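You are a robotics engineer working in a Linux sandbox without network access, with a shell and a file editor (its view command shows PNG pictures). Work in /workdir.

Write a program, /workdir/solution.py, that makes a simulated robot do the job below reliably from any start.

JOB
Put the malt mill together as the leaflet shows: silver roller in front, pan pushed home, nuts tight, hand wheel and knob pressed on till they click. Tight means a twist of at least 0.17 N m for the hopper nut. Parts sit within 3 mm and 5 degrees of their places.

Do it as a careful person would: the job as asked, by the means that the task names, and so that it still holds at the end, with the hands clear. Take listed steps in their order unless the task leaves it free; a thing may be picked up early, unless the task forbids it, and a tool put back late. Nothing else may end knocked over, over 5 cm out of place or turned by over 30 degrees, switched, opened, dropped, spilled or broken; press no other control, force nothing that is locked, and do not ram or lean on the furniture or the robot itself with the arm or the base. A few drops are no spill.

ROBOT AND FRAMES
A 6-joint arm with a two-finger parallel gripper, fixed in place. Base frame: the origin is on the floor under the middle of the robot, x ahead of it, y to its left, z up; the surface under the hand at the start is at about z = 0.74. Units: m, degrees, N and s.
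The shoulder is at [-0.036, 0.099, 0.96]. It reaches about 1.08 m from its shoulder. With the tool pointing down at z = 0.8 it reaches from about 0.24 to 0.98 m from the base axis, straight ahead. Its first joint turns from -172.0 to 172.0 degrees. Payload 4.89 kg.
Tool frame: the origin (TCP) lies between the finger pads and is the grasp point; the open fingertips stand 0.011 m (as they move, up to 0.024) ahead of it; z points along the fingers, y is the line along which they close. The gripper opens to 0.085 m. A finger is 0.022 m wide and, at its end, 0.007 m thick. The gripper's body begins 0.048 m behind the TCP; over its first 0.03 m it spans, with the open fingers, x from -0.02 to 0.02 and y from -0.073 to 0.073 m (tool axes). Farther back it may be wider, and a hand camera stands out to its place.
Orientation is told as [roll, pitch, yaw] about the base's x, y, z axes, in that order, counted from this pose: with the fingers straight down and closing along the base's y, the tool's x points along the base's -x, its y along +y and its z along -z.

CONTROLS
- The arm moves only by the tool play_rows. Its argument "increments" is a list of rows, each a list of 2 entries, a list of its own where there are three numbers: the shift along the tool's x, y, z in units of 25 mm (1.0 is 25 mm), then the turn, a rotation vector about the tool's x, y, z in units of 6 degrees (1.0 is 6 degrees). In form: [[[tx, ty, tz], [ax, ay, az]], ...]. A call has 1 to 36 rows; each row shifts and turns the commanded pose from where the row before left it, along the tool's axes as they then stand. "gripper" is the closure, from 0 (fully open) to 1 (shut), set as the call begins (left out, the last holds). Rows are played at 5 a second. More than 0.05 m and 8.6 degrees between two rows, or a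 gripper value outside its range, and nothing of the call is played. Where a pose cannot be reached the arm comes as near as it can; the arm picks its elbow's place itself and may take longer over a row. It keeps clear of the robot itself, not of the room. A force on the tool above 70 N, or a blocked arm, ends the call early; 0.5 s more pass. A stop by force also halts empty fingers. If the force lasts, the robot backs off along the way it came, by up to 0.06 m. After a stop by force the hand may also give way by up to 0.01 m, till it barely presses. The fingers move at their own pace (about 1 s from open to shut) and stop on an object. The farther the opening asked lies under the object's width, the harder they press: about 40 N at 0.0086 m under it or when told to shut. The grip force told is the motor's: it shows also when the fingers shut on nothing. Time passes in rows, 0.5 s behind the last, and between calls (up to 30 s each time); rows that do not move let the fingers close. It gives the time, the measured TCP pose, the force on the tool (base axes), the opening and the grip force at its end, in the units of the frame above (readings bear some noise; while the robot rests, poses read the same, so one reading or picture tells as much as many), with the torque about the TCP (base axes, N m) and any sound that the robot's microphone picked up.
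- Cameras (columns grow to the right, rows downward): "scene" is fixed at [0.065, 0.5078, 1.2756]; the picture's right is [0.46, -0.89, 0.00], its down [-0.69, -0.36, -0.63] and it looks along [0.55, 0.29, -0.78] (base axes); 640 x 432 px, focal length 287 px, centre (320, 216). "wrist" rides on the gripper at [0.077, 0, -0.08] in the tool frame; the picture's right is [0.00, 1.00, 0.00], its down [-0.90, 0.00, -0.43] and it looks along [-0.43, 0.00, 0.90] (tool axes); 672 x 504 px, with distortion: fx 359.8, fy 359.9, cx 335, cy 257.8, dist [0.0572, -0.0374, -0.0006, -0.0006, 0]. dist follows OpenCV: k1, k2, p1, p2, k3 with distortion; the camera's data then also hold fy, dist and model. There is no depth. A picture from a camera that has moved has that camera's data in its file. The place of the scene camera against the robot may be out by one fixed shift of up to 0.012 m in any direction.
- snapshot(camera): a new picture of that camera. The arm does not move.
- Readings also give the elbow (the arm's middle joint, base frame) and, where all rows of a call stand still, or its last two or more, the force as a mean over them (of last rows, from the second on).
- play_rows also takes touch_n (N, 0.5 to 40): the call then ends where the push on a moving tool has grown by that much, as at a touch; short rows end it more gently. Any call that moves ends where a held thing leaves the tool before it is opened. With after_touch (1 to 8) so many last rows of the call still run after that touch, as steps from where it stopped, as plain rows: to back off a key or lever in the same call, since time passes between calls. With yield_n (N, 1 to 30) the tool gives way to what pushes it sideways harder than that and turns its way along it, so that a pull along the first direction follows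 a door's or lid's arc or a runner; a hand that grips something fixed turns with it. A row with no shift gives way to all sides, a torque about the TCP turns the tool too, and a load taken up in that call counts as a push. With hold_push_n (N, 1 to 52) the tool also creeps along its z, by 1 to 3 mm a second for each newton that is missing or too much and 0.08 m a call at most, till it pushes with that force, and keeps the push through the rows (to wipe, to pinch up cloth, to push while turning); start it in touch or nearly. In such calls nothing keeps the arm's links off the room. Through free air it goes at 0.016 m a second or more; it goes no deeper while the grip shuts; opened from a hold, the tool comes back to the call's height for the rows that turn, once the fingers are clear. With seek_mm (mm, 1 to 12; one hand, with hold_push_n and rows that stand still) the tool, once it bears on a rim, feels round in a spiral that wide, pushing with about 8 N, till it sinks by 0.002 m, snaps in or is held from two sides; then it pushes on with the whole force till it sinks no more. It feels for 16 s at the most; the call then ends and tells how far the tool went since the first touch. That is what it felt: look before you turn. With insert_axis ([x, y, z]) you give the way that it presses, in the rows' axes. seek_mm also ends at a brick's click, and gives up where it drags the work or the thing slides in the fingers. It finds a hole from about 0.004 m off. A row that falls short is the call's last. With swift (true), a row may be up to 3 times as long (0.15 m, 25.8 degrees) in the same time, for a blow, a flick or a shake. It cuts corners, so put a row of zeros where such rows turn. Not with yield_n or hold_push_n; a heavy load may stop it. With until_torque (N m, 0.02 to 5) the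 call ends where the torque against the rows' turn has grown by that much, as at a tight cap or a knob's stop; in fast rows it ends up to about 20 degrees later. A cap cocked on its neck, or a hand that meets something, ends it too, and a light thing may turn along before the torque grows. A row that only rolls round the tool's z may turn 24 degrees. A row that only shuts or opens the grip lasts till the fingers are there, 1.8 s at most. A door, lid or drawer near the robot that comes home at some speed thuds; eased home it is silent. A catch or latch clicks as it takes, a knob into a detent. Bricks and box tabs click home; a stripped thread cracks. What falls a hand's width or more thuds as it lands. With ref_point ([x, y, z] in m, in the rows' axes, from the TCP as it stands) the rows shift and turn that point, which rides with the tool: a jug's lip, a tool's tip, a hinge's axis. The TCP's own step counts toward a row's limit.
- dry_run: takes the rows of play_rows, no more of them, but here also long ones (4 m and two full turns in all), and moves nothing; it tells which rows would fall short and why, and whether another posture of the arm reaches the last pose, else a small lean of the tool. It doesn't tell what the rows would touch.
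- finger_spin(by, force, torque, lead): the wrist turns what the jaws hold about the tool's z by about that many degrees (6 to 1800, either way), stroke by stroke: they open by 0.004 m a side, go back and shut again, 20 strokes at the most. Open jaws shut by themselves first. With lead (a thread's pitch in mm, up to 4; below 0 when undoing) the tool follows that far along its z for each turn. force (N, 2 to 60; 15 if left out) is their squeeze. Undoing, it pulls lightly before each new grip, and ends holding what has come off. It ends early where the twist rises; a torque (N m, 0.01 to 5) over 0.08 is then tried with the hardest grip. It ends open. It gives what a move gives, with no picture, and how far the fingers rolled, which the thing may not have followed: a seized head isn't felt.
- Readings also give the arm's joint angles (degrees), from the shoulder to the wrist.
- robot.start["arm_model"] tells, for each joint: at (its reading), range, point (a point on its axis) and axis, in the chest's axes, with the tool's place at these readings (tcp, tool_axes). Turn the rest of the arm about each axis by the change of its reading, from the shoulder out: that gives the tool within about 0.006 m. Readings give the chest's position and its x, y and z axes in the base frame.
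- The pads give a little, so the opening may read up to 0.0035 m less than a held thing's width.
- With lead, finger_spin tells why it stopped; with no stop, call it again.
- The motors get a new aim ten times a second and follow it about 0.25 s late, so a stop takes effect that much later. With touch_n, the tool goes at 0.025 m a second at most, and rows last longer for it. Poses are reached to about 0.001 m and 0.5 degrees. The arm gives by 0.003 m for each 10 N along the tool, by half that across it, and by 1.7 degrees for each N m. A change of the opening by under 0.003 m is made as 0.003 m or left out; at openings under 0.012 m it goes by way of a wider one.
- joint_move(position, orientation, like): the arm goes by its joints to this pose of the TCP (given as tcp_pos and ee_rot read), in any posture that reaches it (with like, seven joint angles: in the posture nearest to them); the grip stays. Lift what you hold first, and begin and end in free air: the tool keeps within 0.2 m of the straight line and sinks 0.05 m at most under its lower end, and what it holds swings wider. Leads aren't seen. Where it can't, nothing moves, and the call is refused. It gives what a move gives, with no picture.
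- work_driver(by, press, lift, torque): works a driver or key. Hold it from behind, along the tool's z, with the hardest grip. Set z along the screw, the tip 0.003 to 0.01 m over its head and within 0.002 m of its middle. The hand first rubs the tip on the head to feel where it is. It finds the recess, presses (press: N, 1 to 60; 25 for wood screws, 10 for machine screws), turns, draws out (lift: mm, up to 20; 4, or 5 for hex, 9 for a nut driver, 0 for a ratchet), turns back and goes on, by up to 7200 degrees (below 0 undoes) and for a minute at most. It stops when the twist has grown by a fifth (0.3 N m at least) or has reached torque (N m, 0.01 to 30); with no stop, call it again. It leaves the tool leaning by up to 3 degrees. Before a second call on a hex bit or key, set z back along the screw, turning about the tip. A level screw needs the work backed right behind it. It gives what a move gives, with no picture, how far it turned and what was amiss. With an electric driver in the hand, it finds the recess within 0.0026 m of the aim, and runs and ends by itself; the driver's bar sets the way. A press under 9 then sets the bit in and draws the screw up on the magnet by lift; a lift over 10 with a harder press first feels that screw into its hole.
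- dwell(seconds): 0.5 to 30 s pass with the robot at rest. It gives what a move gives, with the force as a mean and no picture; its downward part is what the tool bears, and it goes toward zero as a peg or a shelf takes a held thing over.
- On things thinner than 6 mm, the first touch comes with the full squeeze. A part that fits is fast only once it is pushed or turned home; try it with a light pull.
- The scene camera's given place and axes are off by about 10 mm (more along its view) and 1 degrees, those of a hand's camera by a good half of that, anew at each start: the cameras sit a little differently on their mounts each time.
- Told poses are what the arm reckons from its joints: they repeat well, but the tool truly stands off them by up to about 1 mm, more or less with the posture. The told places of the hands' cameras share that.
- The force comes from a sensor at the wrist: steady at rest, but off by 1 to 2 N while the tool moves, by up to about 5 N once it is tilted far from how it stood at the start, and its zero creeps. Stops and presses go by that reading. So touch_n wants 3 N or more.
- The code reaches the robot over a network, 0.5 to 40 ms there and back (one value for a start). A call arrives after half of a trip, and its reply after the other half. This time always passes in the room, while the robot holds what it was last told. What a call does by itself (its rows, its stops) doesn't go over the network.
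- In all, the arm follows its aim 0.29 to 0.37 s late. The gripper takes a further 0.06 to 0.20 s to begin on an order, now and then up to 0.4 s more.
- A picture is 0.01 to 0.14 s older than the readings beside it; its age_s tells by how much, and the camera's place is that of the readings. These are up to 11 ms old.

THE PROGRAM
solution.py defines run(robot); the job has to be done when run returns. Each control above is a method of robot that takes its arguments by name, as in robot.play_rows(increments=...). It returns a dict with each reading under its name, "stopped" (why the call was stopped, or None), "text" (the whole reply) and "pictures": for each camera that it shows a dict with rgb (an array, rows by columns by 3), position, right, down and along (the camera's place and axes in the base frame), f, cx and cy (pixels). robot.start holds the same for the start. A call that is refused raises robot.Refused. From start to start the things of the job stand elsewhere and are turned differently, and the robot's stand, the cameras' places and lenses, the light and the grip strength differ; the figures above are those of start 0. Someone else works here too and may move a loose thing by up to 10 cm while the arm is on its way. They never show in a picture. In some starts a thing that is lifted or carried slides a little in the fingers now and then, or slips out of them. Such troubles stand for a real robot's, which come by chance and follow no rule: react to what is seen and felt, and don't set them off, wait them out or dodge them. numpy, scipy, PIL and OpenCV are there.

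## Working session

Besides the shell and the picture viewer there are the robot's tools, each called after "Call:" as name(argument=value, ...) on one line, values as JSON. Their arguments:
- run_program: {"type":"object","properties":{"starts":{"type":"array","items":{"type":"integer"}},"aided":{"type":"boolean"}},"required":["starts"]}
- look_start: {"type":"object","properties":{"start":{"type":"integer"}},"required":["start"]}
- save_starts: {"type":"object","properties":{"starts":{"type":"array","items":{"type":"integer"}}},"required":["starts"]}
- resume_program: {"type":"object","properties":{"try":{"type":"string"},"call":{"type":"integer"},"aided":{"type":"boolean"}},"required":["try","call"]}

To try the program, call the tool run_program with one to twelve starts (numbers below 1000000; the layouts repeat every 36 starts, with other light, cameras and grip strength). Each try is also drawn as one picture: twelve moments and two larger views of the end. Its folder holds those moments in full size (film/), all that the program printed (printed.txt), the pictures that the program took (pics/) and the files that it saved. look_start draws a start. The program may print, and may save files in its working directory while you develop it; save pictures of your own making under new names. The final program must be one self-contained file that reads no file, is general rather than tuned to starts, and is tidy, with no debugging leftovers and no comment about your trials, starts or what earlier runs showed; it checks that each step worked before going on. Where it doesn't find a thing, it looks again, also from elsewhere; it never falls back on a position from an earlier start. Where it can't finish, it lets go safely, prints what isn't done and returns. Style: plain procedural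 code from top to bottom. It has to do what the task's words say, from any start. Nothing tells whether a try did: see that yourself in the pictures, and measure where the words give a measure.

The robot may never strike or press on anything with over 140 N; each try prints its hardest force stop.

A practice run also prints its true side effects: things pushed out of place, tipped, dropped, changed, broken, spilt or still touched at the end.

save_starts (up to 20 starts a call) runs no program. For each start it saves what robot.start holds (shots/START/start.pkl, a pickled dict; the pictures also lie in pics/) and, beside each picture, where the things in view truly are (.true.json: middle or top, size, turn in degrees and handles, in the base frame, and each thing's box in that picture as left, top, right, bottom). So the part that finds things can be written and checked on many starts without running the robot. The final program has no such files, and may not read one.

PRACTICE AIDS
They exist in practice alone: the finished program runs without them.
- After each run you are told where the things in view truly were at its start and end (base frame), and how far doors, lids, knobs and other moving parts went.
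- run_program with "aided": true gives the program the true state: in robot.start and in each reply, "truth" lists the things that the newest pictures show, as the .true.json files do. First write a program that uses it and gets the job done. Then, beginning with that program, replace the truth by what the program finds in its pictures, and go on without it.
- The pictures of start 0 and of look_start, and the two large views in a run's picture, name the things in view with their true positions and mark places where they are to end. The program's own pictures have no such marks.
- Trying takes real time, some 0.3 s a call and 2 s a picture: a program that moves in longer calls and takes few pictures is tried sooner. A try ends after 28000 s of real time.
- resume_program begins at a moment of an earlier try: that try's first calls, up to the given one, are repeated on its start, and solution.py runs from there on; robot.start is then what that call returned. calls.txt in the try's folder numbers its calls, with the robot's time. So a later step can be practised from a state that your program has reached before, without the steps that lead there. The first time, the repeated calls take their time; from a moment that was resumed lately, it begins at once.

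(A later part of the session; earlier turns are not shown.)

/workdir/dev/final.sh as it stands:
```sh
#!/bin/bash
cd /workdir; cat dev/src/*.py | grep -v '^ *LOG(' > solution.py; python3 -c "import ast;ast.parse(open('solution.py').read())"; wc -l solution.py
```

```bash
cd /workdir && wc -l dev/src/*.py && cat dev/src/70_steps.py
```

```text
   233 dev/src/10_base.py
   123 dev/src/20_parts.py
   323 dev/src/25_arm.py
   136 dev/src/30_fit.py
    83 dev/src/35_view.py
   143 dev/src/40_things.py
   282 dev/src/50_find.py
   116 dev/src/52_stray.py
   173 dev/src/55_survey.py
    61 dev/src/60_plan.py
    60 dev/src/65_frame.py
   277 dev/src/70_steps.py
   246 dev/src/80_mount.py
  2256 total


# ---------------------------------------------------------------- taking and putting down

def fingers_empty():
    return now.opening < now.grasp.width - 6


def too_faint(share, least):
    """Whether too few edges match; after failed attempts, a dull picture is given more trust."""
    return share < least * 0.93 ** len(now.mishaps)


def check_hold(view):
    """Follow a slide of the held part in the fingers; the simplest pose that fits the view is taken."""
    held, believed = now.held, now.tool @ now.in_hand
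    if fingers_empty():
        raise Failed('the %s slipped out of the fingers' % held.name)
    pose, share = fit([view], held.model, believed, SLIDING, (3, 2, 2), in_the_way(), now.tool)
    LOG('   tight', _m(believed, pose, held), '%.2f' % share)
    pads = now.tool @ at(z=fingertip(now.opening) - 8)
    for enough, spread, angles, reaches in ((0.9, SLIDING, [0], NEARBY), (0.9, TILTING, [0], NEARBY),
                                            (0.7, TILTING, [0, -10, 10], FAR_AND_WIDE)):
        starts = [at(z=-sunk) @ pads @ turn(EY, angle) @ inverse(pads) @ believed
                  for sunk in (0, 4, 8, 12) for angle in angles]
        for start in [pose] + starts if share < enough else ():
            found = fit([view], held.model, start, spread, reaches, in_the_way(), now.tool)
            pose, share = found if found[1] > share + 0.1 else (pose, share)
    LOG('   in hand', _m(believed, pose, held), '%.2f' % share)
    if too_faint(share, 0.4):
        raise Failed('the %s is not in the fingers as it was taken' % held.name)
    if displacement(held, pose, believed) > (0.8 if share > 0.8 else 1.5) * MM:
        now.in_hand = inverse(now.tool) @ pose


def squeezed(in_hand, grasp):
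    """A part's pose in the hand once the pads have centred it and laid it flat."""
    miss = in_hand @ grasp.square
    return shift(miss[0, 3], 0, miss[2, 3]) @ turn(EY, rotation_vector(miss)[1]) @ inverse(grasp.square)


def reach_for(thing, grasp):
    """Bring the open fingers round a thing, looking at it from a little way off and again once there."""
    now.tried = [thing.pose @ grasp.pose]
    travel(thing.pose @ grasp.pose @ shift(z=-STAND_OFF), grasp.opening)
    views = [look()]
    pose, share = fit_widely(views, thing, thing.pose, ON_TABLE)
    strayed = displacement(thing, pose, thing.pose)
    if strayed > 0.025 or too_faint(share, 0.5 if strayed > 3 * MM else 0.35):
        raise Failed('the %s is not where it was' % thing.name)
    if odd_share(views, thing, turned_right(views, thing, pose)) > odd_share(views, thing, pose) + 0.3:
        raise Failed('the %s is turned another way' % thing.name)
    thing.pose = pose
    settle(thing.pose @ grasp.pose @ shift(z=-0.04))
    if not feel(0.04 * now.aim[:3, 2], 0.004, 8):
        raise Failed('the fingers met something on their way to the %s' % thing.name)
    views = [look()]
    share = fit(views, thing.model, thing.pose, ON_TABLE, (4, 3, 2), in_the_way(thing))[1]
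    pose, better = fit(views, thing.model, thing.pose, ON_TABLE, NEARBY, in_the_way(thing))
    if better > max(share + 0.25, 0.7):
        thing.pose = pose
    elif too_faint(share, 0.35):
        raise Failed('the %s is not between the fingers' % thing.name)


def take(plan):
    """Grasp a thing as planned and lift it a little."""
    thing, grasp = plan.thing, plan.grasp
    thing.pose = plan.origin
    reach_for(thing, grasp)
    set_fingers(grasp.width - 10)
    if abs(now.opening - grasp.width) > 4.5:
        set_fingers(grasp.opening)
        raise Failed('the fingers missed the %s' % thing.name)
    now.held, now.grasp, now.in_hand = thing, grasp, squeezed(inverse(now.tool) @ thing.pose, grasp)
    if not feel(0.025 * EZ, 0.005, 40 if thing is now.frame else 14) and not fingers_empty():
        release()
        raise Failed('the %s is stuck' % thing.name)
    check_hold(look())


def release():
    """Open the fingers and draw them back."""
    now.held.pose, now.held = now.tool @ now.in_hand, None
    set_fingers(ajar(now.grasp))
    nudge(-STAND_OFF * now.aim[:3, 2], 0.015)


def stands_high(goal):
    """Whether the held thing's lowest point is well above where it would be at a goal pose."""
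    actual, wanted = (apply(pose, now.held.model.corners)[:, 2].min() for pose in (now.tool @ now.in_hand, goal))
    return not fingers_empty() and actual > wanted + 0.008


def set_down(goal):
    """Put the held thing on the table."""
    thing, now.tried = now.held, [goal @ inverse(now.in_hand)]
    travel(shift(z=0.03) @ goal @ inverse(now.in_hand))
    feel(-0.038 * EZ, 1.5 * MM, 24 if thing is now.frame else 6)
    if stands_high(goal):
        check_hold(look())
    if stands_high(goal):
        raise Failed('there is something in the way of the %s' % thing.name)
    release()
    thing.pose = goal


def clear_hand():
    """Get the hand empty and free: what it still holds goes back to where it was taken."""
    if now.held is not None and not fingers_empty():
        try:
            return set_down(now.held.pose)
        except Failed:
            if not fingers_empty():
                feel((now.table - now.tool[2, 3]) * EZ, 0.005, 8)
                return release()
    if now.held is not None:
        now.held.pose, now.held = shift(*now.tool[:2, 3] - now.held.pose[:2, 3]) @ now.held.pose, None
    if now.tool[2, 3] < now.table + 0.25:
        feel(-STAND_OFF * now.aim[:3, 2], 0.01, 12)


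def free_spots(thing):
    """A few places on the table within easy reach that may have room for a thing, the best first."""
    others = [other for other in now.things if other is not thing]
    radius, spots = np.linalg.norm(thing.model.size[:2]) / 2, []
    for side in range(-60, 61, 3):
        for reach in np.arange(0.48, 0.88, 0.03):
            spot = polar(outward(now.frame.pose[:3, 3])[0] + side, reach, now.table)[:3, 3]
            room = min(distance_to(others, np.array([[*spot, radius + 0.04]])) + 0.04,
                       inside_by(now.outline, spot)[0] - radius - 0.03)
            if room + radius > min(thing.model.size[:2]) / 2 + 0.012:
                cost = np.linalg.norm(spot - thing.pose[:3, 3]) + abs(reach - 0.66) - 6 * room
                spots.append((cost + 20 * max(0.012 - room, 0), spot))
    chosen = []
    for _, spot in sorted(spots, key=lambda entry: entry[0]):
        if all(np.linalg.norm(spot - other) > 0.06 for other in chosen):
            chosen.append(spot)
    return chosen[:8]


def has_room(thing, pose):
    """Whether a thing at a pose keeps off the others and off the table's edge."""
    spheres, others = part_spheres(thing.model, pose), [other for other in now.things if other is not thing]
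    return distance_to(others, spheres) > 0.01 and inside_by(now.outline, spheres).min() > 0.025


def tilt_of(pose):
    return angle_between(pose[:3, 2], EZ)


def put_on_table(part, pose):
    """The pose shifted so that the part touches the table with its middle over the origin."""
    pose = shift(*-apply(pose, part.model.middle)) @ pose
    return shift(z=now.table - apply(pose, part.model.corners)[:, 2].min()) @ pose


def toppled(part, pose):
    """How a part comes to rest that is let go at a pose."""
    from_centre = part.model.corners - part.model.face.mean(axis=0)
    for step in np.r_[[3.0] * 40, 0.8 ** np.arange(-4, 12)]:
        corners = from_centre @ pose[:3, :3].T
        pose = turn(unit(np.cross(corners[corners[:, 2].argmin()], EZ)), step) @ pose
    pose = most_upright(part, pose)
    return put_on_table(part, levelled(part, pose) if tilt_of(pose) < 8 else pose)


def straighter(part, pose):
    """Pairs of a pose in which to let go of a part and the more upright one that it topples to."""
    tilt, found = tilt_of(pose), []
    for side in [heading(pose[:3, 2])] if tilt < 170 else heading(pose[:3, 0]) + np.arange(0, 360, 45):
        axis = turn(EZ, side)[:3, 1]
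        for left in [angle for angle in (0, 15, 30, 45, 60, 75, 90, 100, 110, 120, 135) if angle < tilt]:
            rest = put_on_table(part, turn(axis, left - tilt) @ pose)
            ends = [toppled(part, turn(axis, more) @ rest) for more in (0, 8)]
            if max(map(tilt_of, ends)) <= max(tilt - 25, 1):
                found.append((rest, ends[0]))
    return sorted(found, key=lambda pair: round(tilt_of(pair[1]) / 20) * 1000 + tilt_of(pair[0]))


def keep_off_table(tools, opening):
    """Which of the tool poses lean little enough and keep the hand off the table."""
    hand = hand_model(round(opening)).spheres
    lowest = tools[:, 2, 3] + (tools[:, 2, :3] @ hand[:, :3].T - hand[:, 3]).min(axis=1)
    return (lowest > now.table + 1.2 * MM) & (tools[:, 2, 2] < -0.41)


def askew(grasps, count):
    """Grasps that come at a part a little askew, so that the closing pads turn it square."""
    for index in now.chance.integers(len(grasps), size=count):
        grasp, step = grasps[index], now.chance.normal(size=6)
        pads = at(z=fingertip(grasp.width) - 5)
        miss = pads @ twist(step * (3 * MM, 3 * MM, MM, 0.25, 0.1, 0.25)) @ inverse(pads)
        yield SimpleNamespace(pose=grasp.pose @ miss, square=grasp.pose, width=grasp.width, cost=step @ step / 3,
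                              opening=min(grasp.width + now.chance.uniform(5, 18), FULL_OPENING))


def holds_for(part, grasps, pose, rest):
    """The holds (cost, grasp, origin) on a part at a pose with which it could be put down at rest."""
    origins = pose @ part.alike
    for grasp in grasps:
        free = keep_off_table(origins @ grasp.pose, grasp.opening)
        free &= keep_off_table(rest @ part.alike @ grasp.square, grasp.opening)
        cost, origin = easiest_pose(part, origins[free], grasp, grasp.opening)
        if origin is not None:
            yield cost + grasp.cost, grasp, origin


def can_go_on(part, pose, seats):
    """Whether a part at a pose can be taken for fitting or be set straighter."""
    if tilt_of(pose) < 1:
        return not seats or best_grasp(part, part.fitting, pose, seats) is not None
    return any(any(holds_for(part, part.shifting, pose, rest)) for rest, _ in straighter(part, pose))


def shifts(part, grasps, lying, rest):
    """Plans that put a part down at rest on a free spot, each with the shift and turn that take it there."""
    holds = sorted(holds_for(part, grasps, lying, rest), key=lambda hold: hold[0])[:12]
    for spot in free_spots(part) if holds else ():
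        plans = []
        for place in (shift(*spot[:2]) @ turn(EZ, yaw) for yaw in range(0, 360, 30)):
            for cost, grasp, origin in holds if has_room(part, place @ rest) else ():
                goal = place @ rest @ inverse(lying) @ origin
                plans.append(SimpleNamespace(thing=part, grasp=grasp, origin=origin, goal=goal, place=place,
                                             cost=cost + strain(goal @ grasp.square)))
        offered = []
        for plan in sorted(plans, key=lambda plan: plan.cost):
            if plan.cost < np.inf and not any(plan.place is place for place in offered) and \
                    hand_room(part, plan.goal, SimpleNamespace(pose=plan.grasp.square), ajar(plan.grasp)) > MM:
                offered.append(plan.place)
                yield plan


def plan_shift(part, seats=()):
    """A move that brings a part nearer to being taken for fitting: upright, in free space and in reach."""
    lying, fallback = most_upright(part, part.pose), None
    for rest, end in straighter(part, lying) + [(put_on_table(part, lying), toppled(part, lying))]:
        for plan in shifts(part, part.shifting, lying, rest):
            if can_go_on(part, plan.place @ end, seats):
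                return plan
            fallback = fallback or plan
    return fallback


def plan_freeing(part):
    """For a part that is hemmed in: a move of a part beside it, or one with a grasp that is askew."""
    for other in now.parts:
        if other is not part and other.on_mill is None:
            plan = plan_shift(other) if distance_to([other], part_spheres(part.model, part.pose)) < 0.03 else None
            if plan is not None:
                return plan
    grasps = (askew(part.shifting, 12000 // (len(part.alike) + 3)) for _ in range(3))
    rest = put_on_table(part, part.pose)
    return next((plan for some in grasps for plan in shifts(part, some, part.pose, rest)), None)


def move_aside(part, seats=()):
    """Put a part on a free spot of the table, as upright as the hand can set it."""
    plan = plan_shift(part, seats) or plan_freeing(part)
    if plan is None:
        raise Failed('the hand cannot get at the %s' % part.name)
    take(plan)
    set_down(plan.goal)
    search(plan.thing)


def fetch(part):
    """Take a part so that it can be fitted, after moving or righting it if need be; gives its seat."""
    seats = [now.frame.pose @ seat for seat in part.seats]
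    for _ in range(6):
        plan = best_grasp(part, part.fitting, part.pose, seats)
        LOG('plan', part.name, None if plan is None else _r(plan.cost, 2))
        if plan is not None:
            take(plan)
            return inverse(now.frame.pose) @ plan.goal
        move_aside(part, seats)
    raise Failed('the %s cannot be taken for fitting' % part.name)
```

```bash
cd /workdir && dev/final.sh && awk 'length>120{print FILENAME": "FNR": "length}' solution.py; (python3 -m pyflakes solution.py 2>&1 || true) | head; grep -n 'LOG\|_m(\|_r(\|open(\|pickle\|truth' solution.py | head; sed -n 1,420p solution.py
```

```text
2241 solution.py
python3.13: No module named pyflakes
"""Assemble the malt mill as its leaflet shows.

Every part has a solid model. The wrist camera is calibrated on the mill's frame; parts are
found by colour and located by fitting their model's edges, on the table, in the hand and on
the mill. Grasps are chosen by reach and clearance, and every insertion is felt and looked at.
Lengths are metres and angles degrees, except that the part models are written in millimetres.
"""
from functools import lru_cache
from itertools import product
from types import SimpleNamespace

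import cv2
import numpy as np
from scipy import ndimage
from scipy.spatial import ConvexHull
from scipy.spatial.transform import Rotation

MM = 0.001
EX, EY, EZ = np.eye(3)
COLOURS = ['table', 'green', 'yellow', 'red', 'pale', 'black', 'edge', 'mixed']


# ---------------------------------------------------------------- poses (4 x 4 matrices)

def shift(x=0.0, y=0.0, z=0.0):
    pose = np.eye(4)
    pose[:3, 3] = x, y, z
    return pose


def turn(axis, degrees):
    x, y, z = np.radians(degrees) * np.asarray(axis, float)
    pose = np.eye(4)
    pose[:3, :3] = cv2.Rodrigues(np.array([x, y, z]))[0]
    return pose


def twist(step):
    """The pose for a shift (first three numbers) and a rotation vector in radians."""
    return shift(*step[:3]) @ turn(np.degrees(step[3:]), 1.0)


def inverse(pose):
    back = np.eye(4)
    back[:3, :3] = pose[:3, :3].T
    back[:3, 3] = -pose[:3, :3].T @ pose[:3, 3]
    return back


def apply(pose, points):
    return np.asarray(points) @ pose[:3, :3].T + pose[:3, 3]


def rotation_vector(pose):
    return Rotation.from_matrix(pose[:3, :3]).as_rotvec(degrees=True)


def gap(a, b):
    """Distance and angle between two poses."""
    return np.linalg.norm(a[:3, 3] - b[:3, 3]), np.linalg.norm(rotation_vector(inverse(a) @ b))


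def heading(vector):
    return np.degrees(np.arctan2(vector[1], vector[0]))


def wrap(degrees):
    return (degrees + 180.0) % 360.0 - 180.0


def unit(vectors):
    return vectors / (np.linalg.norm(vectors, axis=-1, keepdims=True) + 1e-12)


def angle_between(a, b):
    return np.degrees(np.arccos(np.clip(unit(a) @ unit(b), -1, 1)))


# ---------------------------------------------------------------- solid models

def solid(corners, colour):
    """A convex solid with its face planes and its sharp edges."""
    corners = np.array(corners, float) * MM
    hull = ConvexHull(corners)
    edges = []
    for face, neighbours in enumerate(hull.neighbors):
        for k, other in enumerate(neighbours):
            if other > face and hull.equations[face, :3] @ hull.equations[other, :3] < 0.97:
                edges.append(corners[np.delete(hull.simplices[face], k)])
    planes = np.unique(hull.equations.round(7), axis=0)
    return SimpleNamespace(corners=corners[hull.vertices], planes=planes, edges=edges,
                           low=corners.min(0), high=corners.max(0), colour=colour, profile=None)


def box(xs, ys, zs, colour):
    return solid([(x, y, z) for x in xs for y in ys for z in zs], colour)


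def bounding_box(solids):
    corners = np.vstack([body.corners for body in solids]) / MM
    return box(*zip(corners.min(0), corners.max(0)), None)


def slab(half_x, half_y, zs, cut, colour):
    """A centred plate whose four corners are cut off."""
    corner = [(half_x - cut, half_y), (half_x, half_y - cut)]
    return solid([(i * x, j * y, z) for x, y in corner for i in (-1, 1) for j in (-1, 1) for z in zs], colour)


def lathe(profile, colour, place=None):
    """A convex solid of revolution about z; profile lists (radius, height)."""
    place = np.eye(4) if place is None else place
    angles = np.linspace(0, 2 * np.pi, 24, endpoint=False)
    corners = [(r * np.cos(a), r * np.sin(a), z) for r, z in profile for a in angles]
    body = solid(apply(place, np.array(corners) * MM) / MM, colour)
    body.edges, body.profile, body.place = [], np.array(profile, float) * MM, place
    return body


def moved(body, pose):
    if body.profile is None:
        return solid(apply(pose, body.corners) / MM, body.colour)
    return lathe(body.profile / MM, body.colour, pose @ body.place)


def ring(radius, place):
    """Points and tangents along a circle about the z axis of a pose."""
    angles = np.linspace(0, 2 * np.pi, int(np.clip(radius / MM * 3, 14, 90)), endpoint=False)
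    spokes = np.c_[np.cos(angles), np.sin(angles), 0 * angles]
    return apply(place, radius * spokes), np.cross(EZ, spokes) @ place[:3, :3].T


def along_line(a, b, spacing=2.5 * MM):
    """Points and tangents along an edge, short of its ends."""
    count = int(np.linalg.norm(b - a) / spacing)
    share = (np.arange(count)[:, None] + 0.5) / max(count, 1)
    return a + share * (b - a), np.tile(unit(b - a), (count, 1))


def depth_outside(body, points):
    return (points @ body.planes[:, :3].T + body.planes[:, 3]).max(axis=1)


def distance_outside(body, points):
    """A close lower bound of the distance from a solid; negative inside it."""
    depth = depth_outside(body, points)
    from_box = np.linalg.norm(points - np.clip(points, body.low, body.high), axis=1)
    return np.where(depth > 0, np.maximum(depth, from_box), depth)


def outer_edges(solids):
    """Points and tangents along the edges that stand out of a union of solids."""
    lines = [along_line(a, b) for body in solids for a, b in body.edges]
    lines += [ring(r, body.place @ shift(z=z)) for body in solids if body.profile is not None
              for r, z in body.profile]
    points, tangents = np.hsplit(np.vstack([np.hstack(edge) for edge in lines]), 2)
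    across = unit(np.cross(tangents, (0.31, 0.52, 0.8)))
    buried = np.zeros(len(points))
    for a in np.linspace(0, 2 * np.pi, 24, endpoint=False):
        probes = points + 0.6 * MM * (np.cos(a) * across + np.sin(a) * np.cross(tangents, across))
        buried += np.min([depth_outside(body, probes) for body in solids], axis=0) < 1e-7
    keep = np.flatnonzero(buried < 10.5)
    keep = keep[np.unique((points[keep] / (1.2 * MM)).round(), axis=0, return_index=True)[1]]
    return np.c_[points[keep], tangents[keep]]


def model(solids, holes=()):
    """A part: convex solids, points on its edges and coloured points on its faces."""
    faces, colours, weights = [], [], []
    for body in solids:
        points = surface_points(body)
        for other in solids:
            if other is not body:
                points = points[depth_outside(other, points) > 0.2 * MM]
        faces.append(points)
        colours += [COLOURS.index(body.colour)] * len(points)
        weights += [max(len(points), 1) ** -0.5] * len(points)
    edges = np.vstack([outer_edges(solids)] + [
        np.hstack(ring(radius * MM, shift(*np.array(centre) * MM))) for centre, radius in holes])
    corners = np.vstack([body.corners for body in solids])
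    return SimpleNamespace(solids=solids, edge=edges[:, :3], tangent=edges[:, 3:], bound=bounding_box(solids),
                           face=np.vstack(faces), colour=np.array(colours), weight=np.array(weights),
                           corners=corners[ConvexHull(corners).vertices],
                           skin=np.vstack([surface_points(body, (30 / np.ptp(corners, axis=0).max()) ** 2)
                                           for body in solids]),
                           middle=(corners.min(0) + corners.max(0)) / 2,
                           size=corners.max(0) - corners.min(0))


def surface_points(body, density=1 / (4 * MM) ** 2):
    hull = ConvexHull(body.corners)
    triangles = body.corners[hull.simplices]
    sides = triangles[:, 1:] - triangles[:, :1]
    area = np.linalg.norm(np.cross(sides[:, 0], sides[:, 1]), axis=1) / 2
    count = int(np.clip(area.sum() * density, 20, 400))
    index = np.arange(count) + 0.5
    chosen = np.searchsorted(np.cumsum(area) / area.sum(), index / count)
    weights = np.c_[index * 0.7548777 % 1, index * 0.5698403 % 1]
    weights = np.where(weights.sum(1, keepdims=True) > 1, 1 - weights, weights)
    return triangles[chosen, 0] + np.einsum('nk,nkd->nd', weights, sides[chosen])


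def hidden(solids, points, eye, margin=-0.25 * MM):
    """Which points have one of the solids, grown by the margin, between them and the eye."""
    blocked = np.zeros(len(points), bool)
    for body in solids:
        at_point = points @ body.planes[:, :3].T + body.planes[:, 3] - margin
        at_eye = body.planes[:, :3] @ eye + body.planes[:, 3] - margin
        rate = at_eye - at_point
        rate[np.abs(rate) < 1e-12] = 1e-12
        crossing = -at_point / rate
        enter = np.where(rate < 0, crossing, 0).max(axis=1)
        leave = np.where(rate > 0, crossing, 1).min(axis=1)
        blocked |= np.maximum(enter, 0) < np.minimum(leave, 1)
    return blocked


def outline_of_round_solids(part, eye):
    """Points and tangents along the lines where the line of sight grazes a round solid."""
    lines = [np.zeros((0, 6))]
    for body in part.solids:
        if body.profile is None:
            continue
        local = apply(inverse(body.place), eye)
        for (r0, z0), (r1, z1) in zip(body.profile[:-1], body.profile[1:]):
            if abs(r1 - r0) > 1e-6 or np.hypot(*local[:2]) < 1.2 * r0:
                continue
            for side in (-1, 1):
                a = np.arctan2(local[1], local[0]) + side * np.arccos(r0 / np.hypot(*local[:2]))
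                ends = [(r0 * np.cos(a), r0 * np.sin(a), z) for z in (z0, z1)]
                lines.append(np.hstack(along_line(*apply(body.place, ends), 1.5 * MM)))
    return np.vstack(lines)


# ---------------------------------------------------------------- the parts
# Each stands on z = 0. The frame's open front faces -y, and its shafts run along x.

SIDES = (-1, 1)
STUD_X, SLOT_Y, SHAFT_Z, CHEEK_TOP = 64.0, 16.5, 85.0, 113.0


def frame_model():
    solids = [box((-83, 83), (-70, 70), (3, 11), 'green'), box((-29, 29), (48, 54), (11, 59.7), 'green')]
    for side in SIDES:
        xs = side * 29, side * 79
        solids.append(box(xs, (-45, 45), (11, 80), 'green'))
        for a, b in (-45, -22), (-11, 11), (22, 45):
            section = (a, 80), (b, 80), (a, 111), (b, 111), (a + 2, CHEEK_TOP), (b - 2, CHEEK_TOP)
            solids.append(solid([(x, y, z) for x in xs for y, z in section], 'green'))
        solids.append(lathe([(3, CHEEK_TOP), (3, 136)], 'pale', shift(side * STUD_X * MM)))
    return model(solids)


def pan_model():
    solids = [slab(27.3, 50, (0, 2.5), 1.2, 'pale'), box((-5.4, 5.4), (-75.5, -50), (12, 39.5), 'black')]
    for side in SIDES:
        solids.append(box((side * 24.9, side * 27.3), (-48.8, 48.8), (0, 41.7), 'pale'))
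        solids.append(box((-26.1, 26.1), (side * 47.6, side * 50), (0, 41.7), 'pale'))
    return model(solids)


def roller_model(colour):
    """Its axis is x, with the collar at +x."""
    axis = shift(z=16 * MM) @ turn(EY, 90)
    return model([lathe([(16, -27), (16, 27)], colour, axis), lathe([(5, -76.3), (5, 81)], 'pale', axis),
                  lathe([(8, 81), (8, 85)], 'pale', axis), lathe([(4, 85), (4, 97.7)], 'pale', axis)])


def keeper_model():
    legs = [box((-11, 11), (side * 11.8, side * 21.2), (0.5, 21.5), 'yellow') for side in SIDES]
    return model([slab(11, 34, (21.5, 29.5), 2, 'yellow')] + legs, [((0, 0, 29.5), 3.6)])


def hopper_model():
    solids = []
    for side in SIDES:
        wall = (50, 74), (50, 46.5), (13, 0)
        slope = (50, 46.5), (47.2, 47.5), (13, 0), (10.2, 1)
        solids += [
            box((side * 27, side * 76), (-24, 24), (0, 4), 'pale'),
            solid([(side * x, k * y, z) for x in (24.2, 27) for k in SIDES for y, z in wall], 'pale'),
            box((-27, 27), (side * 47.2, side * 50), (46.5, 74), 'pale'),
            solid([(k * 27, side * y, z) for k in SIDES for y, z in slope], 'pale')]
    return model(solids, [((side * STUD_X, 0, 4), 3.6) for side in SIDES])


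def guard_model():
    solids = [box((-7.2, 7.2), (-5.6, 5.6), (3.5, 22.7), 'red')]
    solids += [box((-22.5, 22.5), (side * 38, side * 46), (0, 3.5), 'red') for side in SIDES]
    solids += [box((x - 1.8, x + 1.8), (-38, 38), (0, 3.5), 'red') for x in np.linspace(-20.7, 20.7, 5)]
    return model(solids)


def lid_model():
    return model([box((-28, 28), (-51, 51), (6, 9), 'black'), box((-23, 23), (-46, 46), (0, 6), 'black'),
                  lathe([(9, 9), (9, 25), (7, 27)], 'black')])


def nut_model():
    return model([lathe([(8.5, 0), (8.5, 8)], 'black'),
                  lathe([(12.5, 8), (12.5, 22.7), (11.2, 24)], 'black')])


def knob_model():
    return model([lathe([(14, 0), (14, 24.7), (12.7, 26)], 'yellow')], [((0, 0, 0), 4.6)])


def wheel_model():
    """Its handle is at +x."""
    return model([lathe([(40, 0), (40, 9)], 'red'), lathe([(11, 9), (11, 26.8), (9.8, 28)], 'red'),
                  lathe([(6, 9), (6, 38.5), (4.5, 40)], 'black', shift(32 * MM))])


def rest_model():
    return model([box((-35, 35), (-70, 70), (0, 7), 'pale')])


def leaflet_model():
    """A card on a wedge that leans back from its lower edge."""
    return model([solid([(x, y, z) for x in (-210, 210) for y, z in ((0, 0), (150, 259), (150, 0))], 'mixed')])


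def hand_solids(opening):
    """Fingers, linkage and body of the gripper in the tool frame, at an opening in mm."""
    inner, tip = opening / 2, fingertip(opening)
    solids = [box((-20, 20), (-38, 38), (-78, -62), 'black'), lathe([(40, -145), (40, -78)], 'black')]
    pad = (inner, tip), (inner + 7, tip), (inner + 13, tip - 28), (inner, tip - 38), (inner + 13, tip - 38)
    joint = (inner + 2, tip - 38), (inner + 13, tip - 30), (inner + 31, tip - 48), (inner + 2, tip - 51), \
        (inner + 31, tip - 57)
    inner_link = (inner + 1, tip - 41), (inner + 14, tip - 41), (7, -78), (20, -78)
    outer_link = (inner + 31, tip - 50), (inner + 19, tip - 50), (70, -70), (68, -92), (30, -92)
    for side in SIDES:
        for section, half in (pad, 11), (joint, 13.5), (inner_link, 19.5), (outer_link, 12):
            solids.append(solid([(k * half, side * y, z) for k in SIDES for y, z in section], 'black'))
    return solids


def fingertip(opening):
    """How far the fingertips stand ahead of the TCP, in mm, at an opening in mm."""
    return np.sqrt(57.5 ** 2 - (opening / 2 - 5.7) ** 2) - 33.2


@lru_cache(maxsize=None)
def hand_model(opening):
    """The gripper's solids, and spheres (x, y, z, radius) round it, its camera and the wrist."""
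    solids = hand_solids(opening)
    skin = [body.corners for body in solids[2:]]
    skin += [along_line(a, b, 6 * MM)[0] for body in solids[2:] for a, b in body.edges]
    skin += [along_line(a, b, 6 * MM)[0] * (1 / 3, 1, 1) for pad in solids[2::4] for a, b in pad.edges]
    skin = np.vstack(skin + [solids[0].corners, ring(0.058, shift(z=-0.082))[0]])
    skin = skin[np.unique((skin / (3 * MM)).round(), axis=0, return_index=True)[1]]
    spheres = [(0, 0, z, 56) for z in (-120, -150, -180)] + [(0, 0, -215, 58), (0, 0, -250, 62)]
    spheres += [(82, y, -91, 34) for y in (-8, 8)] + [(50, 0, -115, 22)]
    return SimpleNamespace(solids=solids, bound=bounding_box(solids),
                           spheres=np.vstack([np.c_[skin, np.zeros(len(skin))], np.array(spheres) * MM]))


# ---------------------------------------------------------------- the arm

SHOULDER = np.array([0.06, 0.0, 0.96])
UPPER_ARM, FOREARM, SIDE_STEP, WRIST_STEP, WRIST_TO_TCP = 0.425, 0.392, 0.134, 0.1, 0.242
MAST = np.array([-0.1, -0.18, 0.0])
ELBOW_ROOM = (0, 0.108), (0.07, 0.125), (SIDE_STEP, 0.125)  # along its axis: how far it keeps from the mast
JOINT_LIMITS = np.array([(-104, 118), (-90, 105), (14, 152), (-60, 265), (20, 141), (-170, 170)])
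FINGERS_DOWN = turn(EY, 180)
FULL_OPENING = 85.0
TABLE_HEIGHT = 0.74
CARRY_HEIGHT, EDGE_DISTANCES = 0.045, (0.2, 0.14, 0.08)  # a load goes low, and well inside the edge
STILL = [[0.0, 0.0, 0.0], [0.0, 0.0, 0.0]]

# What the program knows: the robot's last reading, the camera's calibration and the things.
now = SimpleNamespace()


class Failed(Exception):
    """A step did not work."""


def joints_for(tool):
    """Joint angles for a tool pose with the elbow up and clear of the stand's mast, or None."""
    z = tool[:3, 2]
    wrist = tool[:3, 3] - WRIST_TO_TCP * z - SHOULDER
    radius = np.hypot(*wrist[:2])
    if radius < 0.3:
        return None
    base = np.arctan2(wrist[1], wrist[0]) - np.arcsin(SIDE_STEP / radius)
    out, side = np.array([np.cos(base), np.sin(base), 0]), np.array([-np.sin(base), np.cos(base), 0])
    link = unit(np.cross(z, side))
    reach, height = (wrist - WRIST_STEP * link) @ out, (wrist - WRIST_STEP * link)[2]
    cosine = (reach ** 2 + height ** 2 - UPPER_ARM ** 2 - FOREARM ** 2) / (2 * UPPER_ARM * FOREARM)
    if abs(cosine) > 1 or reach < 0.2:
        return None
    elbow = np.arccos(cosine)
    lift = np.arctan2(reach, height) - np.arctan2(FOREARM * np.sin(elbow), UPPER_ARM + FOREARM * cosine)
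    at_elbow = (SHOULDER + UPPER_ARM * np.sin(lift) * out - MAST)[:2]
    if any(np.linalg.norm(at_elbow + way * side[:2]) < room for way, room in ELBOW_ROOM):
        return None
    joints = np.degrees([base, lift, elbow, lift + elbow + np.arctan2(link[2], link @ out),
                         np.arccos(np.clip(z @ side, -1, 1)),
                         np.arctan2(-tool[:3, 0] @ np.cross(z, link), -tool[:3, 0] @ link)])
    return joints if np.all((joints > JOINT_LIMITS[:, 0]) & (joints < JOINT_LIMITS[:, 1])) else None


def arm_chain(joints):
    """Poses of the elbow, the first wrist joint and the tool."""
    base, lift, elbow, pitch, sway, roll = joints
    at_elbow = shift(*SHOULDER) @ turn(EZ, base) @ turn(EY, lift) @ shift(z=UPPER_ARM)
    at_wrist = at_elbow @ turn(EY, elbow) @ shift(z=FOREARM) @ turn(EY, -pitch)
    tool = at_wrist @ shift(WRIST_STEP, SIDE_STEP) @ turn(EX, 90 - sway) @ FINGERS_DOWN
    return at_elbow, at_wrist, tool @ turn(EZ, roll) @ shift(z=WRIST_TO_TCP)


def outward(point):
    """Heading and distance of a point from the arm's first axis."""
    offset = np.asarray(point[:2]) - SHOULDER[:2]
    return heading(offset), np.linalg.norm(offset)


def polar(direction, radius, z):
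    return shift(*SHOULDER[:2]) @ turn(EZ, direction) @ shift(radius, 0, z)
```

```bash
cd /workdir && sed -n 420,900p solution.py
```

```text
    return shift(*SHOULDER[:2]) @ turn(EZ, direction) @ shift(radius, 0, z)


def distance_to(things, spheres):
    """The least distance between spheres (x, y, z, radius) and the things, up to 4 cm."""
    least = 0.04
    for thing in things:
        if thing.pose is None:
            continue
        local = apply(inverse(thing.pose), spheres[:, :3])
        near = distance_outside(thing.model.bound, local) - spheres[:, 3] < least
        if near.any():
            for body in thing.model.solids:
                least = min(least, (distance_outside(body, local[near]) - spheres[near, 3]).min())
    return least


def part_spheres(part, pose):
    points = apply(pose, np.vstack([part.corners, part.edge[::4], part.face[::2]]))
    return np.c_[points, np.zeros(len(points))]


def inside_by(border, points):
    """How far points lie inside a convex border, seen from above."""
    return -(np.atleast_2d(points)[:, :2] @ border[:, :2].T + border[:, 2]).max(axis=1)


def clearance(tool, opening, but=()):
    """How far the arm, the hand and its load stay from everything."""
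    joints = joints_for(tool)
    if joints is None:
        return -1.0
    hand = hand_model(round(opening)).spheres
    at_elbow, at_wrist, _ = arm_chain(joints)
    forearm = np.linspace(at_wrist[:3, 3], at_elbow[:3, 3], 10)[:7]
    wrist = apply(at_wrist, [(0, SIDE_STEP / 2, 0), (0, SIDE_STEP, 0), (WRIST_STEP / 2, SIDE_STEP, 0)])
    spheres = np.vstack([np.c_[apply(tool, hand[:, :3]), hand[:, 3]], np.c_[forearm, [0.072] * 7],
                         np.c_[wrist, [0.065] * 3]])
    if now.room is not None and (inside_by(now.room, spheres) - spheres[:, 3]).min() < -0.03:
        return -1.0
    if now.held is not None:
        spheres = np.vstack([spheres, part_spheres(now.held.model, tool @ now.in_hand)])
    things = [thing for thing in now.things if thing is not now.held and not any(thing is b for b in but)]
    return min((spheres[:, 2] - spheres[:, 3]).min() - now.table, distance_to(things, spheres))


def read(reply):
    now.reply, now.heard = reply, now.heard + str(reply.get('heard', ''))
    now.stop = reply.get('stopped') or next((key for key in reply if 'out of reach' in key or 'leant on' in key), '')
    now.tool = shift(*reply['tcp_pos'])
    now.tool[:3, :3] = Rotation.from_euler('xyz', reply['ee_rot'], degrees=True).as_matrix()
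    now.tool = now.tool @ FINGERS_DOWN
    now.opening = reply['grip_width'] / MM
    now.force, now.torque = np.array(reply['force']), np.array(reply['torque'])


def line(start, end, step=0.04, angle=7.5):
    """Poses after `start` along a straight line to `end`."""
    spin = rotation_vector(inverse(start) @ end)
    way = end[:3, 3] - start[:3, 3]
    count = max(1, int(np.ceil(max(np.linalg.norm(way) / step, np.linalg.norm(spin) / angle))))
    return [shift(*way * k / count) @ start @ turn(spin, k / count) for k in range(1, count + 1)]


def swing(start, end):
    """Close-set poses after `start` as the joints turn evenly to `end`."""
    first, last = joints_for(start), joints_for(end)
    count = 2 + int(np.abs((last - first) * (2.5, 2, 1.5, 1, 1, 0.7)).max())
    return [arm_chain(first + share * (last - first))[2] for share in np.linspace(0, 1, count)[1:-1]] + [end]


def thinned(start, poses):
    """As few of the close-set poses as rows allow; a load is carried at half the pace."""
    kept, step = [start], 0.045 if now.held is None else 0.025
    for pose, following in zip(poses, poses[1:]):
        distance, angle = gap(kept[-1], following)
        if distance > step - 0.005 or angle > 7.5:
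            kept += line(kept[-1], pose, step, 8.0)
    return kept[1:] + line(kept[-1], poses[-1], step, 8.0)


def play(poses, rest=0, **options):
    """Aim the tool through the poses and rest for some rows; tells whether nothing stopped it."""
    steps = [inverse(a) @ b for a, b in zip([now.aim] + poses, poses)]
    rows = [[(step[:3, 3] / 0.025).tolist(), (rotation_vector(step) / 6).tolist()] for step in steps]
    rows += [STILL] * rest
    for first in range(0, len(rows), 36):
        read(now.robot.play_rows(increments=rows[first:first + 36], **options))
        if now.stop:
            now.aim = now.tool
            return False
    now.aim = poses[-1] if poses else now.aim
    return True


def move(goal, step=0.04, **options):
    return play(line(now.aim, goal, step), **options)


def settle(goal):
    """Go to a pose in free air and take out what the arm misses it by, in its smallest steps."""
    move(goal, 0.01, rest=1)
    for _ in range(3):
        way = np.round((goal[:3, 3] - now.tool[:3, 3]) / MM * 0.85) * MM
        spin = np.round(rotation_vector(goal @ inverse(now.tool)) / 0.5 * 0.8) * 0.5
        if not way.any() and not spin.any():
            break
        aim = turn(spin, 1.0) @ now.aim
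        aim[:3, 3] = now.aim[:3, 3] + way
        move(aim, rest=1)
    now.aim = shift(*goal[:3, 3] - now.aim[:3, 3]) @ now.aim


def nudge(way, step=0.04, **options):
    """Shift the tool by a vector of the base frame."""
    return move(shift(*way) @ now.aim, step, **options)


def feel(way, step, force):
    """Shift the tool until it presses on something twice at one spot; tells whether it got through."""
    start, along, got = now.aim, unit(way), -np.inf
    for _ in range(6):
        if move(shift(*way) @ start, step, touch_n=force):
            return True
        before, got = got, along @ (now.tool[:3, 3] - start[:3, 3])
        if 'on the row' not in now.stop:
            break
        now.aim = shift(*along * got) @ start
        if got < before + 0.8 * MM:
            break
    return False


def closure(opening):
    return float(np.clip(1 - opening / FULL_OPENING, 0, 1))


def set_fingers(opening):
    play([], rest=1, gripper=closure(opening))


def drawn_in(tool, way):
    """The pose shifted towards the robot."""
    return shift(*-way * turn(EZ, outward(tool[:3, 3])[0])[:3, 0]) @ tool


def raised(tool, height):
    """The pose at least that high, drawn in or ahead as far as the arm's reach demands; or None."""
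    high = shift(z=max(height - tool[2, 3], 0)) @ tool
    for way in np.arange(0, 0.3, 0.015):
        for pose in drawn_in(high, way), shift(x=way) @ high, shift(x=way) @ drawn_in(high, way):
            if joints_for(pose) is not None:
                return pose
    return None


def is_clear(poses, opening, margin):
    """Whether the hand and its load keep a margin along close-set poses."""
    index = 0
    while index < len(poses):
        room = clearance(poses[index], opening)
        if room < margin:
            return False
        index += 1 + int((room - margin) / 0.007)
    return True


def close_set(poses):
    return poses[:1] + [pose for a, b in zip(poses, poses[1:]) for pose in line(a, b, 0.009)]


def off_the_edge(poses, keep):
    """A level way, bent to lead the load away from the table's edge, up to a distance that it is to keep."""
    middles = np.array([apply(pose @ now.in_hand, now.held.model.middle) for pose in poses])
    beyond = middles[:, :2] @ now.outline[:, :2].T + now.outline[:, 2]
    inside, from_ends = -beyond.max(axis=1), np.linalg.norm(middles[:, None] - middles[[0, -1]], axis=2)
    wanted = np.minimum((inside[[0, -1]] + from_ends).min(axis=1), keep)
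    ways = np.minimum(inside - wanted, 0)[:, None] * unit(np.exp(beyond / 0.03) @ now.outline[:, :2])
    return close_set([shift(*way) @ pose for way, pose in zip(ways, poses)])


def let_down(poses, opening, margin):
    """A level way, let down so that the load passes as low over the table as the things on it allow."""
    drops = []
    for pose in poses[::3]:
        height = apply(pose @ now.in_hand, now.held.model.corners)[:, 2].min() - now.table
        steps = np.arange(0, max(height - CARRY_HEIGHT, MM), 0.015)
        drops.append(next((last for last, drop in zip(steps, steps[1:])
                           if clearance(shift(z=-drop) @ pose, opening) < margin + 0.009), steps[-1]))
    along = np.cumsum([0] + [max(way, angle * MM) for way, angle in map(gap, poses, poses[1:])])
    sloped = (np.array(drops) + 2 * np.abs(along[::3, None] - along[::3])).min(axis=1)
    return close_set([shift(z=-drop) @ pose for drop, pose in zip(np.interp(along, along[::3], sloped), poses)])


def route(goal, opening, margin):
    """The legs of the lowest clear way to the goal: up, across by the joints and down."""
    if joints_for(goal) is None:
        return None
    near_ends = [min(clearance(pose, opening) - 0.0015, margin / 6) for pose in (now.aim, goal)]

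    def legs_by(*across):
        legs = line(now.aim, across[0][0], 0.004), *across, line(across[-1][-1], goal, 0.004)
        margins = near_ends[0], *[margin] * len(across), near_ends[1]
        return legs if all(is_clear(leg, opening, room) for leg, room in zip(legs, margins)) else None

    keeps = EDGE_DISTANCES if now.held is not None and margin > 0.01 else [0]
    lowest = min(now.aim[2, 3], goal[2, 3])
    if np.linalg.norm(now.aim[:2, 3] - goal[:2, 3]) > 0.06:
        lowest = max(lowest, now.table + 0.13)
    for height in np.r_[lowest, np.arange(lowest + 0.02, now.table + 0.5, 0.02)]:
        up, over = raised(now.aim, height), raised(goal, height)
        if up is None or over is None or not all(is_clear([pose], opening, margin) for pose in (up, over)):
            continue
        for keep, radius in product(keeps, (np.inf, 0.65, 0.52)):
            first, last = (drawn_in(pose, max(outward(pose[:3, 3])[1] - radius, 0)) for pose in (up, over))
            if joints_for(first) is None or joints_for(last) is None:
                continue
            across = [up] + line(up, first, 0.007), swing(first, last), line(last, over, 0.007)
            legs = legs_by(off_the_edge(sum(across, []), keep)) if keep else legs_by(*across)
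            if legs is not None:
                return (keep and legs_by(let_down(legs[1], opening, margin))) or legs
    return None


def edge_out():
    """Where the way up is tight, feel a little way up or back, whichever has more room; tells whether it moved."""
    def room(end):
        return min(clearance(pose, now.opening) for pose in line(now.aim, end, 0.005))

    higher = raised(now.aim, now.aim[2, 3] + 0.07)
    if higher is None or room(higher) > 0.01:
        return False
    end = max(higher, now.aim @ shift(z=-0.07), key=room)
    return feel((end[:3, 3] - now.aim[:3, 3]) / 2, 0.004, 8)


def travel(goal, opening=None):
    """Go to a pose clear of everything known, with the fingers set to an opening on the way."""
    widest = now.opening if opening is None else max(opening, now.opening)
    margins = (0.03, 0.016, 0.006) if now.held is now.frame else (0.016, 0.006)
    for _ in range(5):
        legs = next(filter(None, (route(goal, widest, margin) for margin in margins)), None)
        if legs is not None or not edge_out():
            break
    if legs is None:
        raise Failed('no clear way for the arm')
    poses = [now.aim]
    for leg in legs:
        if len(leg) > 1 or not np.allclose(poses[-1], leg[0], atol=1e-5):
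            poses += thinned(poses[-1], leg) + [leg[-1]] * 2
    options = {} if opening is None else {'gripper': closure(opening)}
    if not play(poses[1:] or [goal], **options):
        raise Failed('the arm was stopped on its way: %s' % now.stop)


def camera_aim(target, distance, direction, dip):
    """The tool pose whose camera looks at a point along a heading, dipping under the level."""
    tool = turn(EZ, direction) @ turn(EY, dip - 64.5) @ FINGERS_DOWN
    return shift(*(target - apply(tool, [0.077 - 0.43 * distance, 0, -0.08 + 0.903 * distance]))) @ tool


# ---------------------------------------------------------------- pictures and edge fitting

# How far a thing may be from where it is believed: shifts along and turns about x, y and z.
UNCALIBRATED = 0.01, 0.01, 0.01, 0.5, 0.5, 8.0
ROUGHLY = 0.008, 0.008, 0.002, 0.1, 0.1, 8.0
ANYHOW = 0.004, 0.004, 0.004, 6.0, 6.0, 6.0
ON_TABLE = 0.01, 0.01, 0.0002, 0.05, 0.05, 5.0
ON_SEAT = 0.001, 0.001, 0.001, 0.5, 0.5, 0.5
SLIDING = 0.004, 0.001, 0.004, 0.05, 0.05, 0.05
TILTING = 0.004, 0.001, 0.004, 1.0, 4.0, 1.0
# How many pixels the rounds of a fit search for each edge.
NEARBY, FAR_AND_WIDE = (12, 8, 6, 4, 3, 2), (32, 22, 15, 10, 7, 5, 3, 2)


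def project(view, points):
    """Pixels of base-frame points."""
    local = apply(inverse(view.pose), points)
    depth = np.maximum(local[:, 2], 1e-4)
    x, y = local[:, 0] / depth, local[:, 1] / depth
    k1, k2, p1, p2, k3 = view.dist
    r2 = np.minimum(x * x + y * y, 2.0)
    scale = 1 + r2 * (k1 + r2 * (k2 + r2 * k3))
    u = x * scale + 2 * p1 * x * y + p2 * (r2 + 2 * x * x)
    v = y * scale + p1 * (r2 + 2 * y * y) + 2 * p2 * x * y
    pixels = np.c_[u, v] * view.focal + view.centre
    pixels[(local[:, 2] < 0.01) | (r2 >= 2.0)] = -1000
    return pixels


def in_picture(view, pixels, border=4):
    rows, columns = view.free.shape
    u, v = np.round(pixels).astype(int).T
    inside = (u >= border) & (u < columns - border) & (v >= border) & (v < rows - border)
    inside[inside] = view.free[v[inside], u[inside]]
    return inside


def sample(image, pixels):
    pixels = pixels.astype(np.float32)
    return cv2.remap(image, pixels[..., 0], pixels[..., 1], cv2.INTER_LINEAR,
                     borderMode=cv2.BORDER_REPLICATE)


def seen(view, part, pose, points, others=()):
    """Which of a part's points show in the picture; others lists (model, pose) in the way."""
    placed = apply(pose, points)
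    shown = in_picture(view, project(view, placed))
    eye = view.pose[:3, 3]
    shown[shown] = ~hidden(part.solids, points[shown], apply(inverse(pose), eye))
    for other, other_pose in view.hand + list(others):
        if other is not part:
            back = inverse(other_pose)
            local, local_eye = apply(back, placed), apply(back, eye)
            near = shown & hidden([other.bound], local, local_eye, MM)
            if near.any():
                shown[near] = ~hidden(other.solids, local[near], local_eye, 0.7 * MM)
    return shown


def visible_edges(view, part, pose, others=()):
    grazing = outline_of_round_solids(part, apply(inverse(pose), view.pose[:3, 3]))
    points = np.vstack([part.edge, grazing[:, :3]])
    tangents = np.vstack([part.tangent, grazing[:, 3:]])
    shown = seen(view, part, pose, points, others)
    return points[shown], tangents[shown]


def measure_edges(view, pose, points, tangents, reach):
    """Search across each edge point for the picture's edge: pixels, normals, offsets, strength."""
    pixels = project(view, apply(pose, points))
    along = unit(project(view, apply(pose, points + 0.5 * MM * tangents)) - pixels)
    normals = np.c_[-along[:, 1], along[:, 0]]
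    steps = np.arange(-np.ceil(reach) - 1.5, np.ceil(reach) + 1.51, 0.5)
    across = pixels[:, None] + steps[None, :, None] * normals[:, None]
    profile = sum(sample(view.smooth, across + k * along[:, None]) for k in (-1.5, 0, 1.5)) / 3
    slope = np.linalg.norm(profile[:, 2:] - profile[:, :-2], axis=2)
    left, centre, right = slope[:, :-2], slope[:, 1:-1], slope[:, 2:]
    peak = (centre >= left) & (centre > right)
    nearness = np.exp(-0.5 * (steps[2:-2] / (0.6 * reach)) ** 2)
    best = np.argmax(peak * np.sqrt(centre) * nearness, axis=1)
    index = np.arange(len(best)), best
    a, b, c = left[index], centre[index], right[index]
    offsets = steps[2:-2][best] + 0.25 * np.clip((a - c) / (a - 2 * b + c - 1e-6), -1, 1)
    return pixels, normals, offsets, b * peak[index]


def on_edge(view, offsets, strength):
    return (np.abs(offsets) < 1.0) & (strength > 3.0 * view.noise)


def edge_weights(view, offsets, strength, reach):
    clear = np.clip((strength - 2.0 * view.noise) / (4.0 * view.noise + 6.0), 0, 1)
    return clear / (1 + (offsets / (0.25 * reach)) ** 2)


def edge_jacobian(view, placed, normals, pivot):
    """How far edge points move along their normals per shift and turn about a pivot pose."""
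    pixels = project(view, placed)
    by_shift = np.stack([((project(view, placed + 1e-5 * axis) - pixels) * normals).sum(1) / 1e-5
                         for axis in pivot[:3, :3].T], axis=1)
    return np.c_[by_shift, np.cross(apply(inverse(pivot), placed), by_shift)]


def fit(views, part, pose, spread, reaches=(8, 6, 4, 3, 2, 2), others=(), axes=None):
    """Refine a part's pose on the edges in the pictures.

    spread holds how far the part may be from the given pose: three shifts in metres and three
    turns in degrees, along the axes of the pose `axes` (the base's if left out).
    Returns the pose and the share of its visible edges that lie on edges of the pictures.
    """
    spread = np.r_[spread[:3], np.radians(spread[3:])] + 1e-9
    pivot = np.eye(4) if axes is None else axes.copy()
    total, share = np.zeros(6), 0.0
    for reach in reaches:
        edges = [visible_edges(view, part, pose, others) for view in views]
        if sum(len(points) for points, _ in edges) < 15:
            return pose, 0.0
        for _ in range(2):
            pivot[:3, 3] = apply(pose, part.middle)
            matrix, vector, matched = np.eye(6), -total / spread, []
            for view, (points, tangents) in zip(views, edges):
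                if not len(points):
                    continue
                _, normals, offsets, strength = measure_edges(view, pose, points, tangents, reach)
                weights = edge_weights(view, offsets, strength, reach)
                jacobian = edge_jacobian(view, apply(pose, points), normals, pivot) * spread
                matrix += jacobian.T @ (jacobian * weights[:, None])
                vector += jacobian.T @ (weights * offsets)
                matched.append(on_edge(view, offsets, strength))
            step = np.linalg.solve(matrix, vector) * spread
            total += step
            pose = pivot @ twist(step) @ inverse(pivot) @ pose
            share = np.concatenate(matched).mean()
    return pose, share


def outline(view, body, pose):
    """The convex outline of a solid in a picture, in sixteenths of a pixel, or None."""
    pixels = project(view, apply(pose, body.corners))
    pixels = pixels[pixels[:, 0] > -999]
    return cv2.convexHull((16 * pixels).astype(np.int32)) if len(pixels) > 2 else None


def silhouette(view, placed, grow=0):
    """A mask of the pixels that the (model, pose) pairs cover."""
    mask = np.zeros(view.smooth.shape[:2], np.uint8)
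    for part, pose in placed:
        for body in part.solids:
            hull = outline(view, body, pose)
            if hull is not None:
                cv2.fillConvexPoly(mask, hull, 1, shift=4)
    return cv2.dilate(mask, np.ones((2 * grow + 1, 2 * grow + 1), np.uint8)) > 0


def make_view(picture):
    told = shift(*picture['position'])
    told[:3, :3] = Rotation.from_matrix(np.c_[picture['right'], picture['down'], picture['along']]).as_matrix()
    smooth = cv2.GaussianBlur(picture['rgb'].astype(np.float32), (0, 0), 0.6)
    grain = np.linalg.norm(np.diff(cv2.blur(smooth, (1, 3)), axis=1), axis=2)
    focal = np.array([picture['f'], picture.get('fy', picture['f'])], float)
    return SimpleNamespace(told=told, pose=told, told_focal=focal, focal=focal, smooth=smooth,
                           centre=np.array([picture['cx'], picture['cy']], float),
                           dist=np.array(picture.get('dist', np.zeros(5)), float), hand=[],
                           free=np.ones(smooth.shape[:2], bool), noise=max(np.percentile(grain, 35), 0.5))


def mount(view):
    """Give a wrist view the camera's calibration."""
    view.pose, view.focal = view.told @ now.mount, view.told_focal * now.zoom


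def look():
    """A picture from the wrist camera."""
    view = make_view(now.robot.snapshot(camera='wrist')['pictures']['wrist'])
    view.hand = [(hand_model(round(now.opening)), now.tool)]
    if now.held is not None:
        view.hand.append((now.held.model, now.tool @ now.in_hand))
    mount(view)
    return view


def in_the_way(thing=None):
    """Model and pose of everything else that stands about."""
    return [(other.model, other.pose) for other in now.things
            if other is not thing and other is not now.held and other.pose is not None]


def mill():
    """Model and pose of the frame and of all that is mounted on it."""
    return [(thing.model, thing.pose) for thing in now.things if thing.on_mill is not None and thing.pose is not None]


def calibrate(views, reaches):
    """Fit the camera's mount and focal length together with the frame's place on the table."""
    frame = now.frame
    spread = np.r_[[0.008] * 3, [0.012] * 3, 0.003, 0.03, 0.03, 0.003, 0.1]
    for reach in reaches:
        known = np.r_[now.mount[:3, 3], np.radians(rotation_vector(now.mount)), now.zoom - 1,
                      0, 0, frame.pose[2, 3] - TABLE_HEIGHT, 0]
        matrix, vector = np.eye(11), -known / spread
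        for view in views:
            mount(view)
            points, tangents = visible_edges(view, frame.model, frame.pose, in_the_way(frame))
            if len(points) > 15:
                pixels, normals, offsets, strength = measure_edges(view, frame.pose, points, tangents, reach)
                weights = 0.1 * edge_weights(view, offsets, strength, reach)
                placed = apply(frame.pose, points)
                jacobian = spread * np.c_[-edge_jacobian(view, placed, normals, view.pose),
                                          ((pixels - view.centre) * normals).sum(1),
                                          edge_jacobian(view, placed, normals, frame.pose)[:, [0, 1, 2, 5]]]
                matrix += jacobian.T @ (jacobian * weights[:, None])
                vector += jacobian.T @ (weights * offsets)
        step = np.linalg.solve(matrix, vector) * spread
        now.mount, now.zoom = now.mount @ twist(step[:6]), now.zoom + step[6]
        frame.pose = frame.pose @ twist(np.r_[step[7:10], 0, 0, step[10]])
    now.table = frame.pose[2, 3]
    for view in views:
        mount(view)
```

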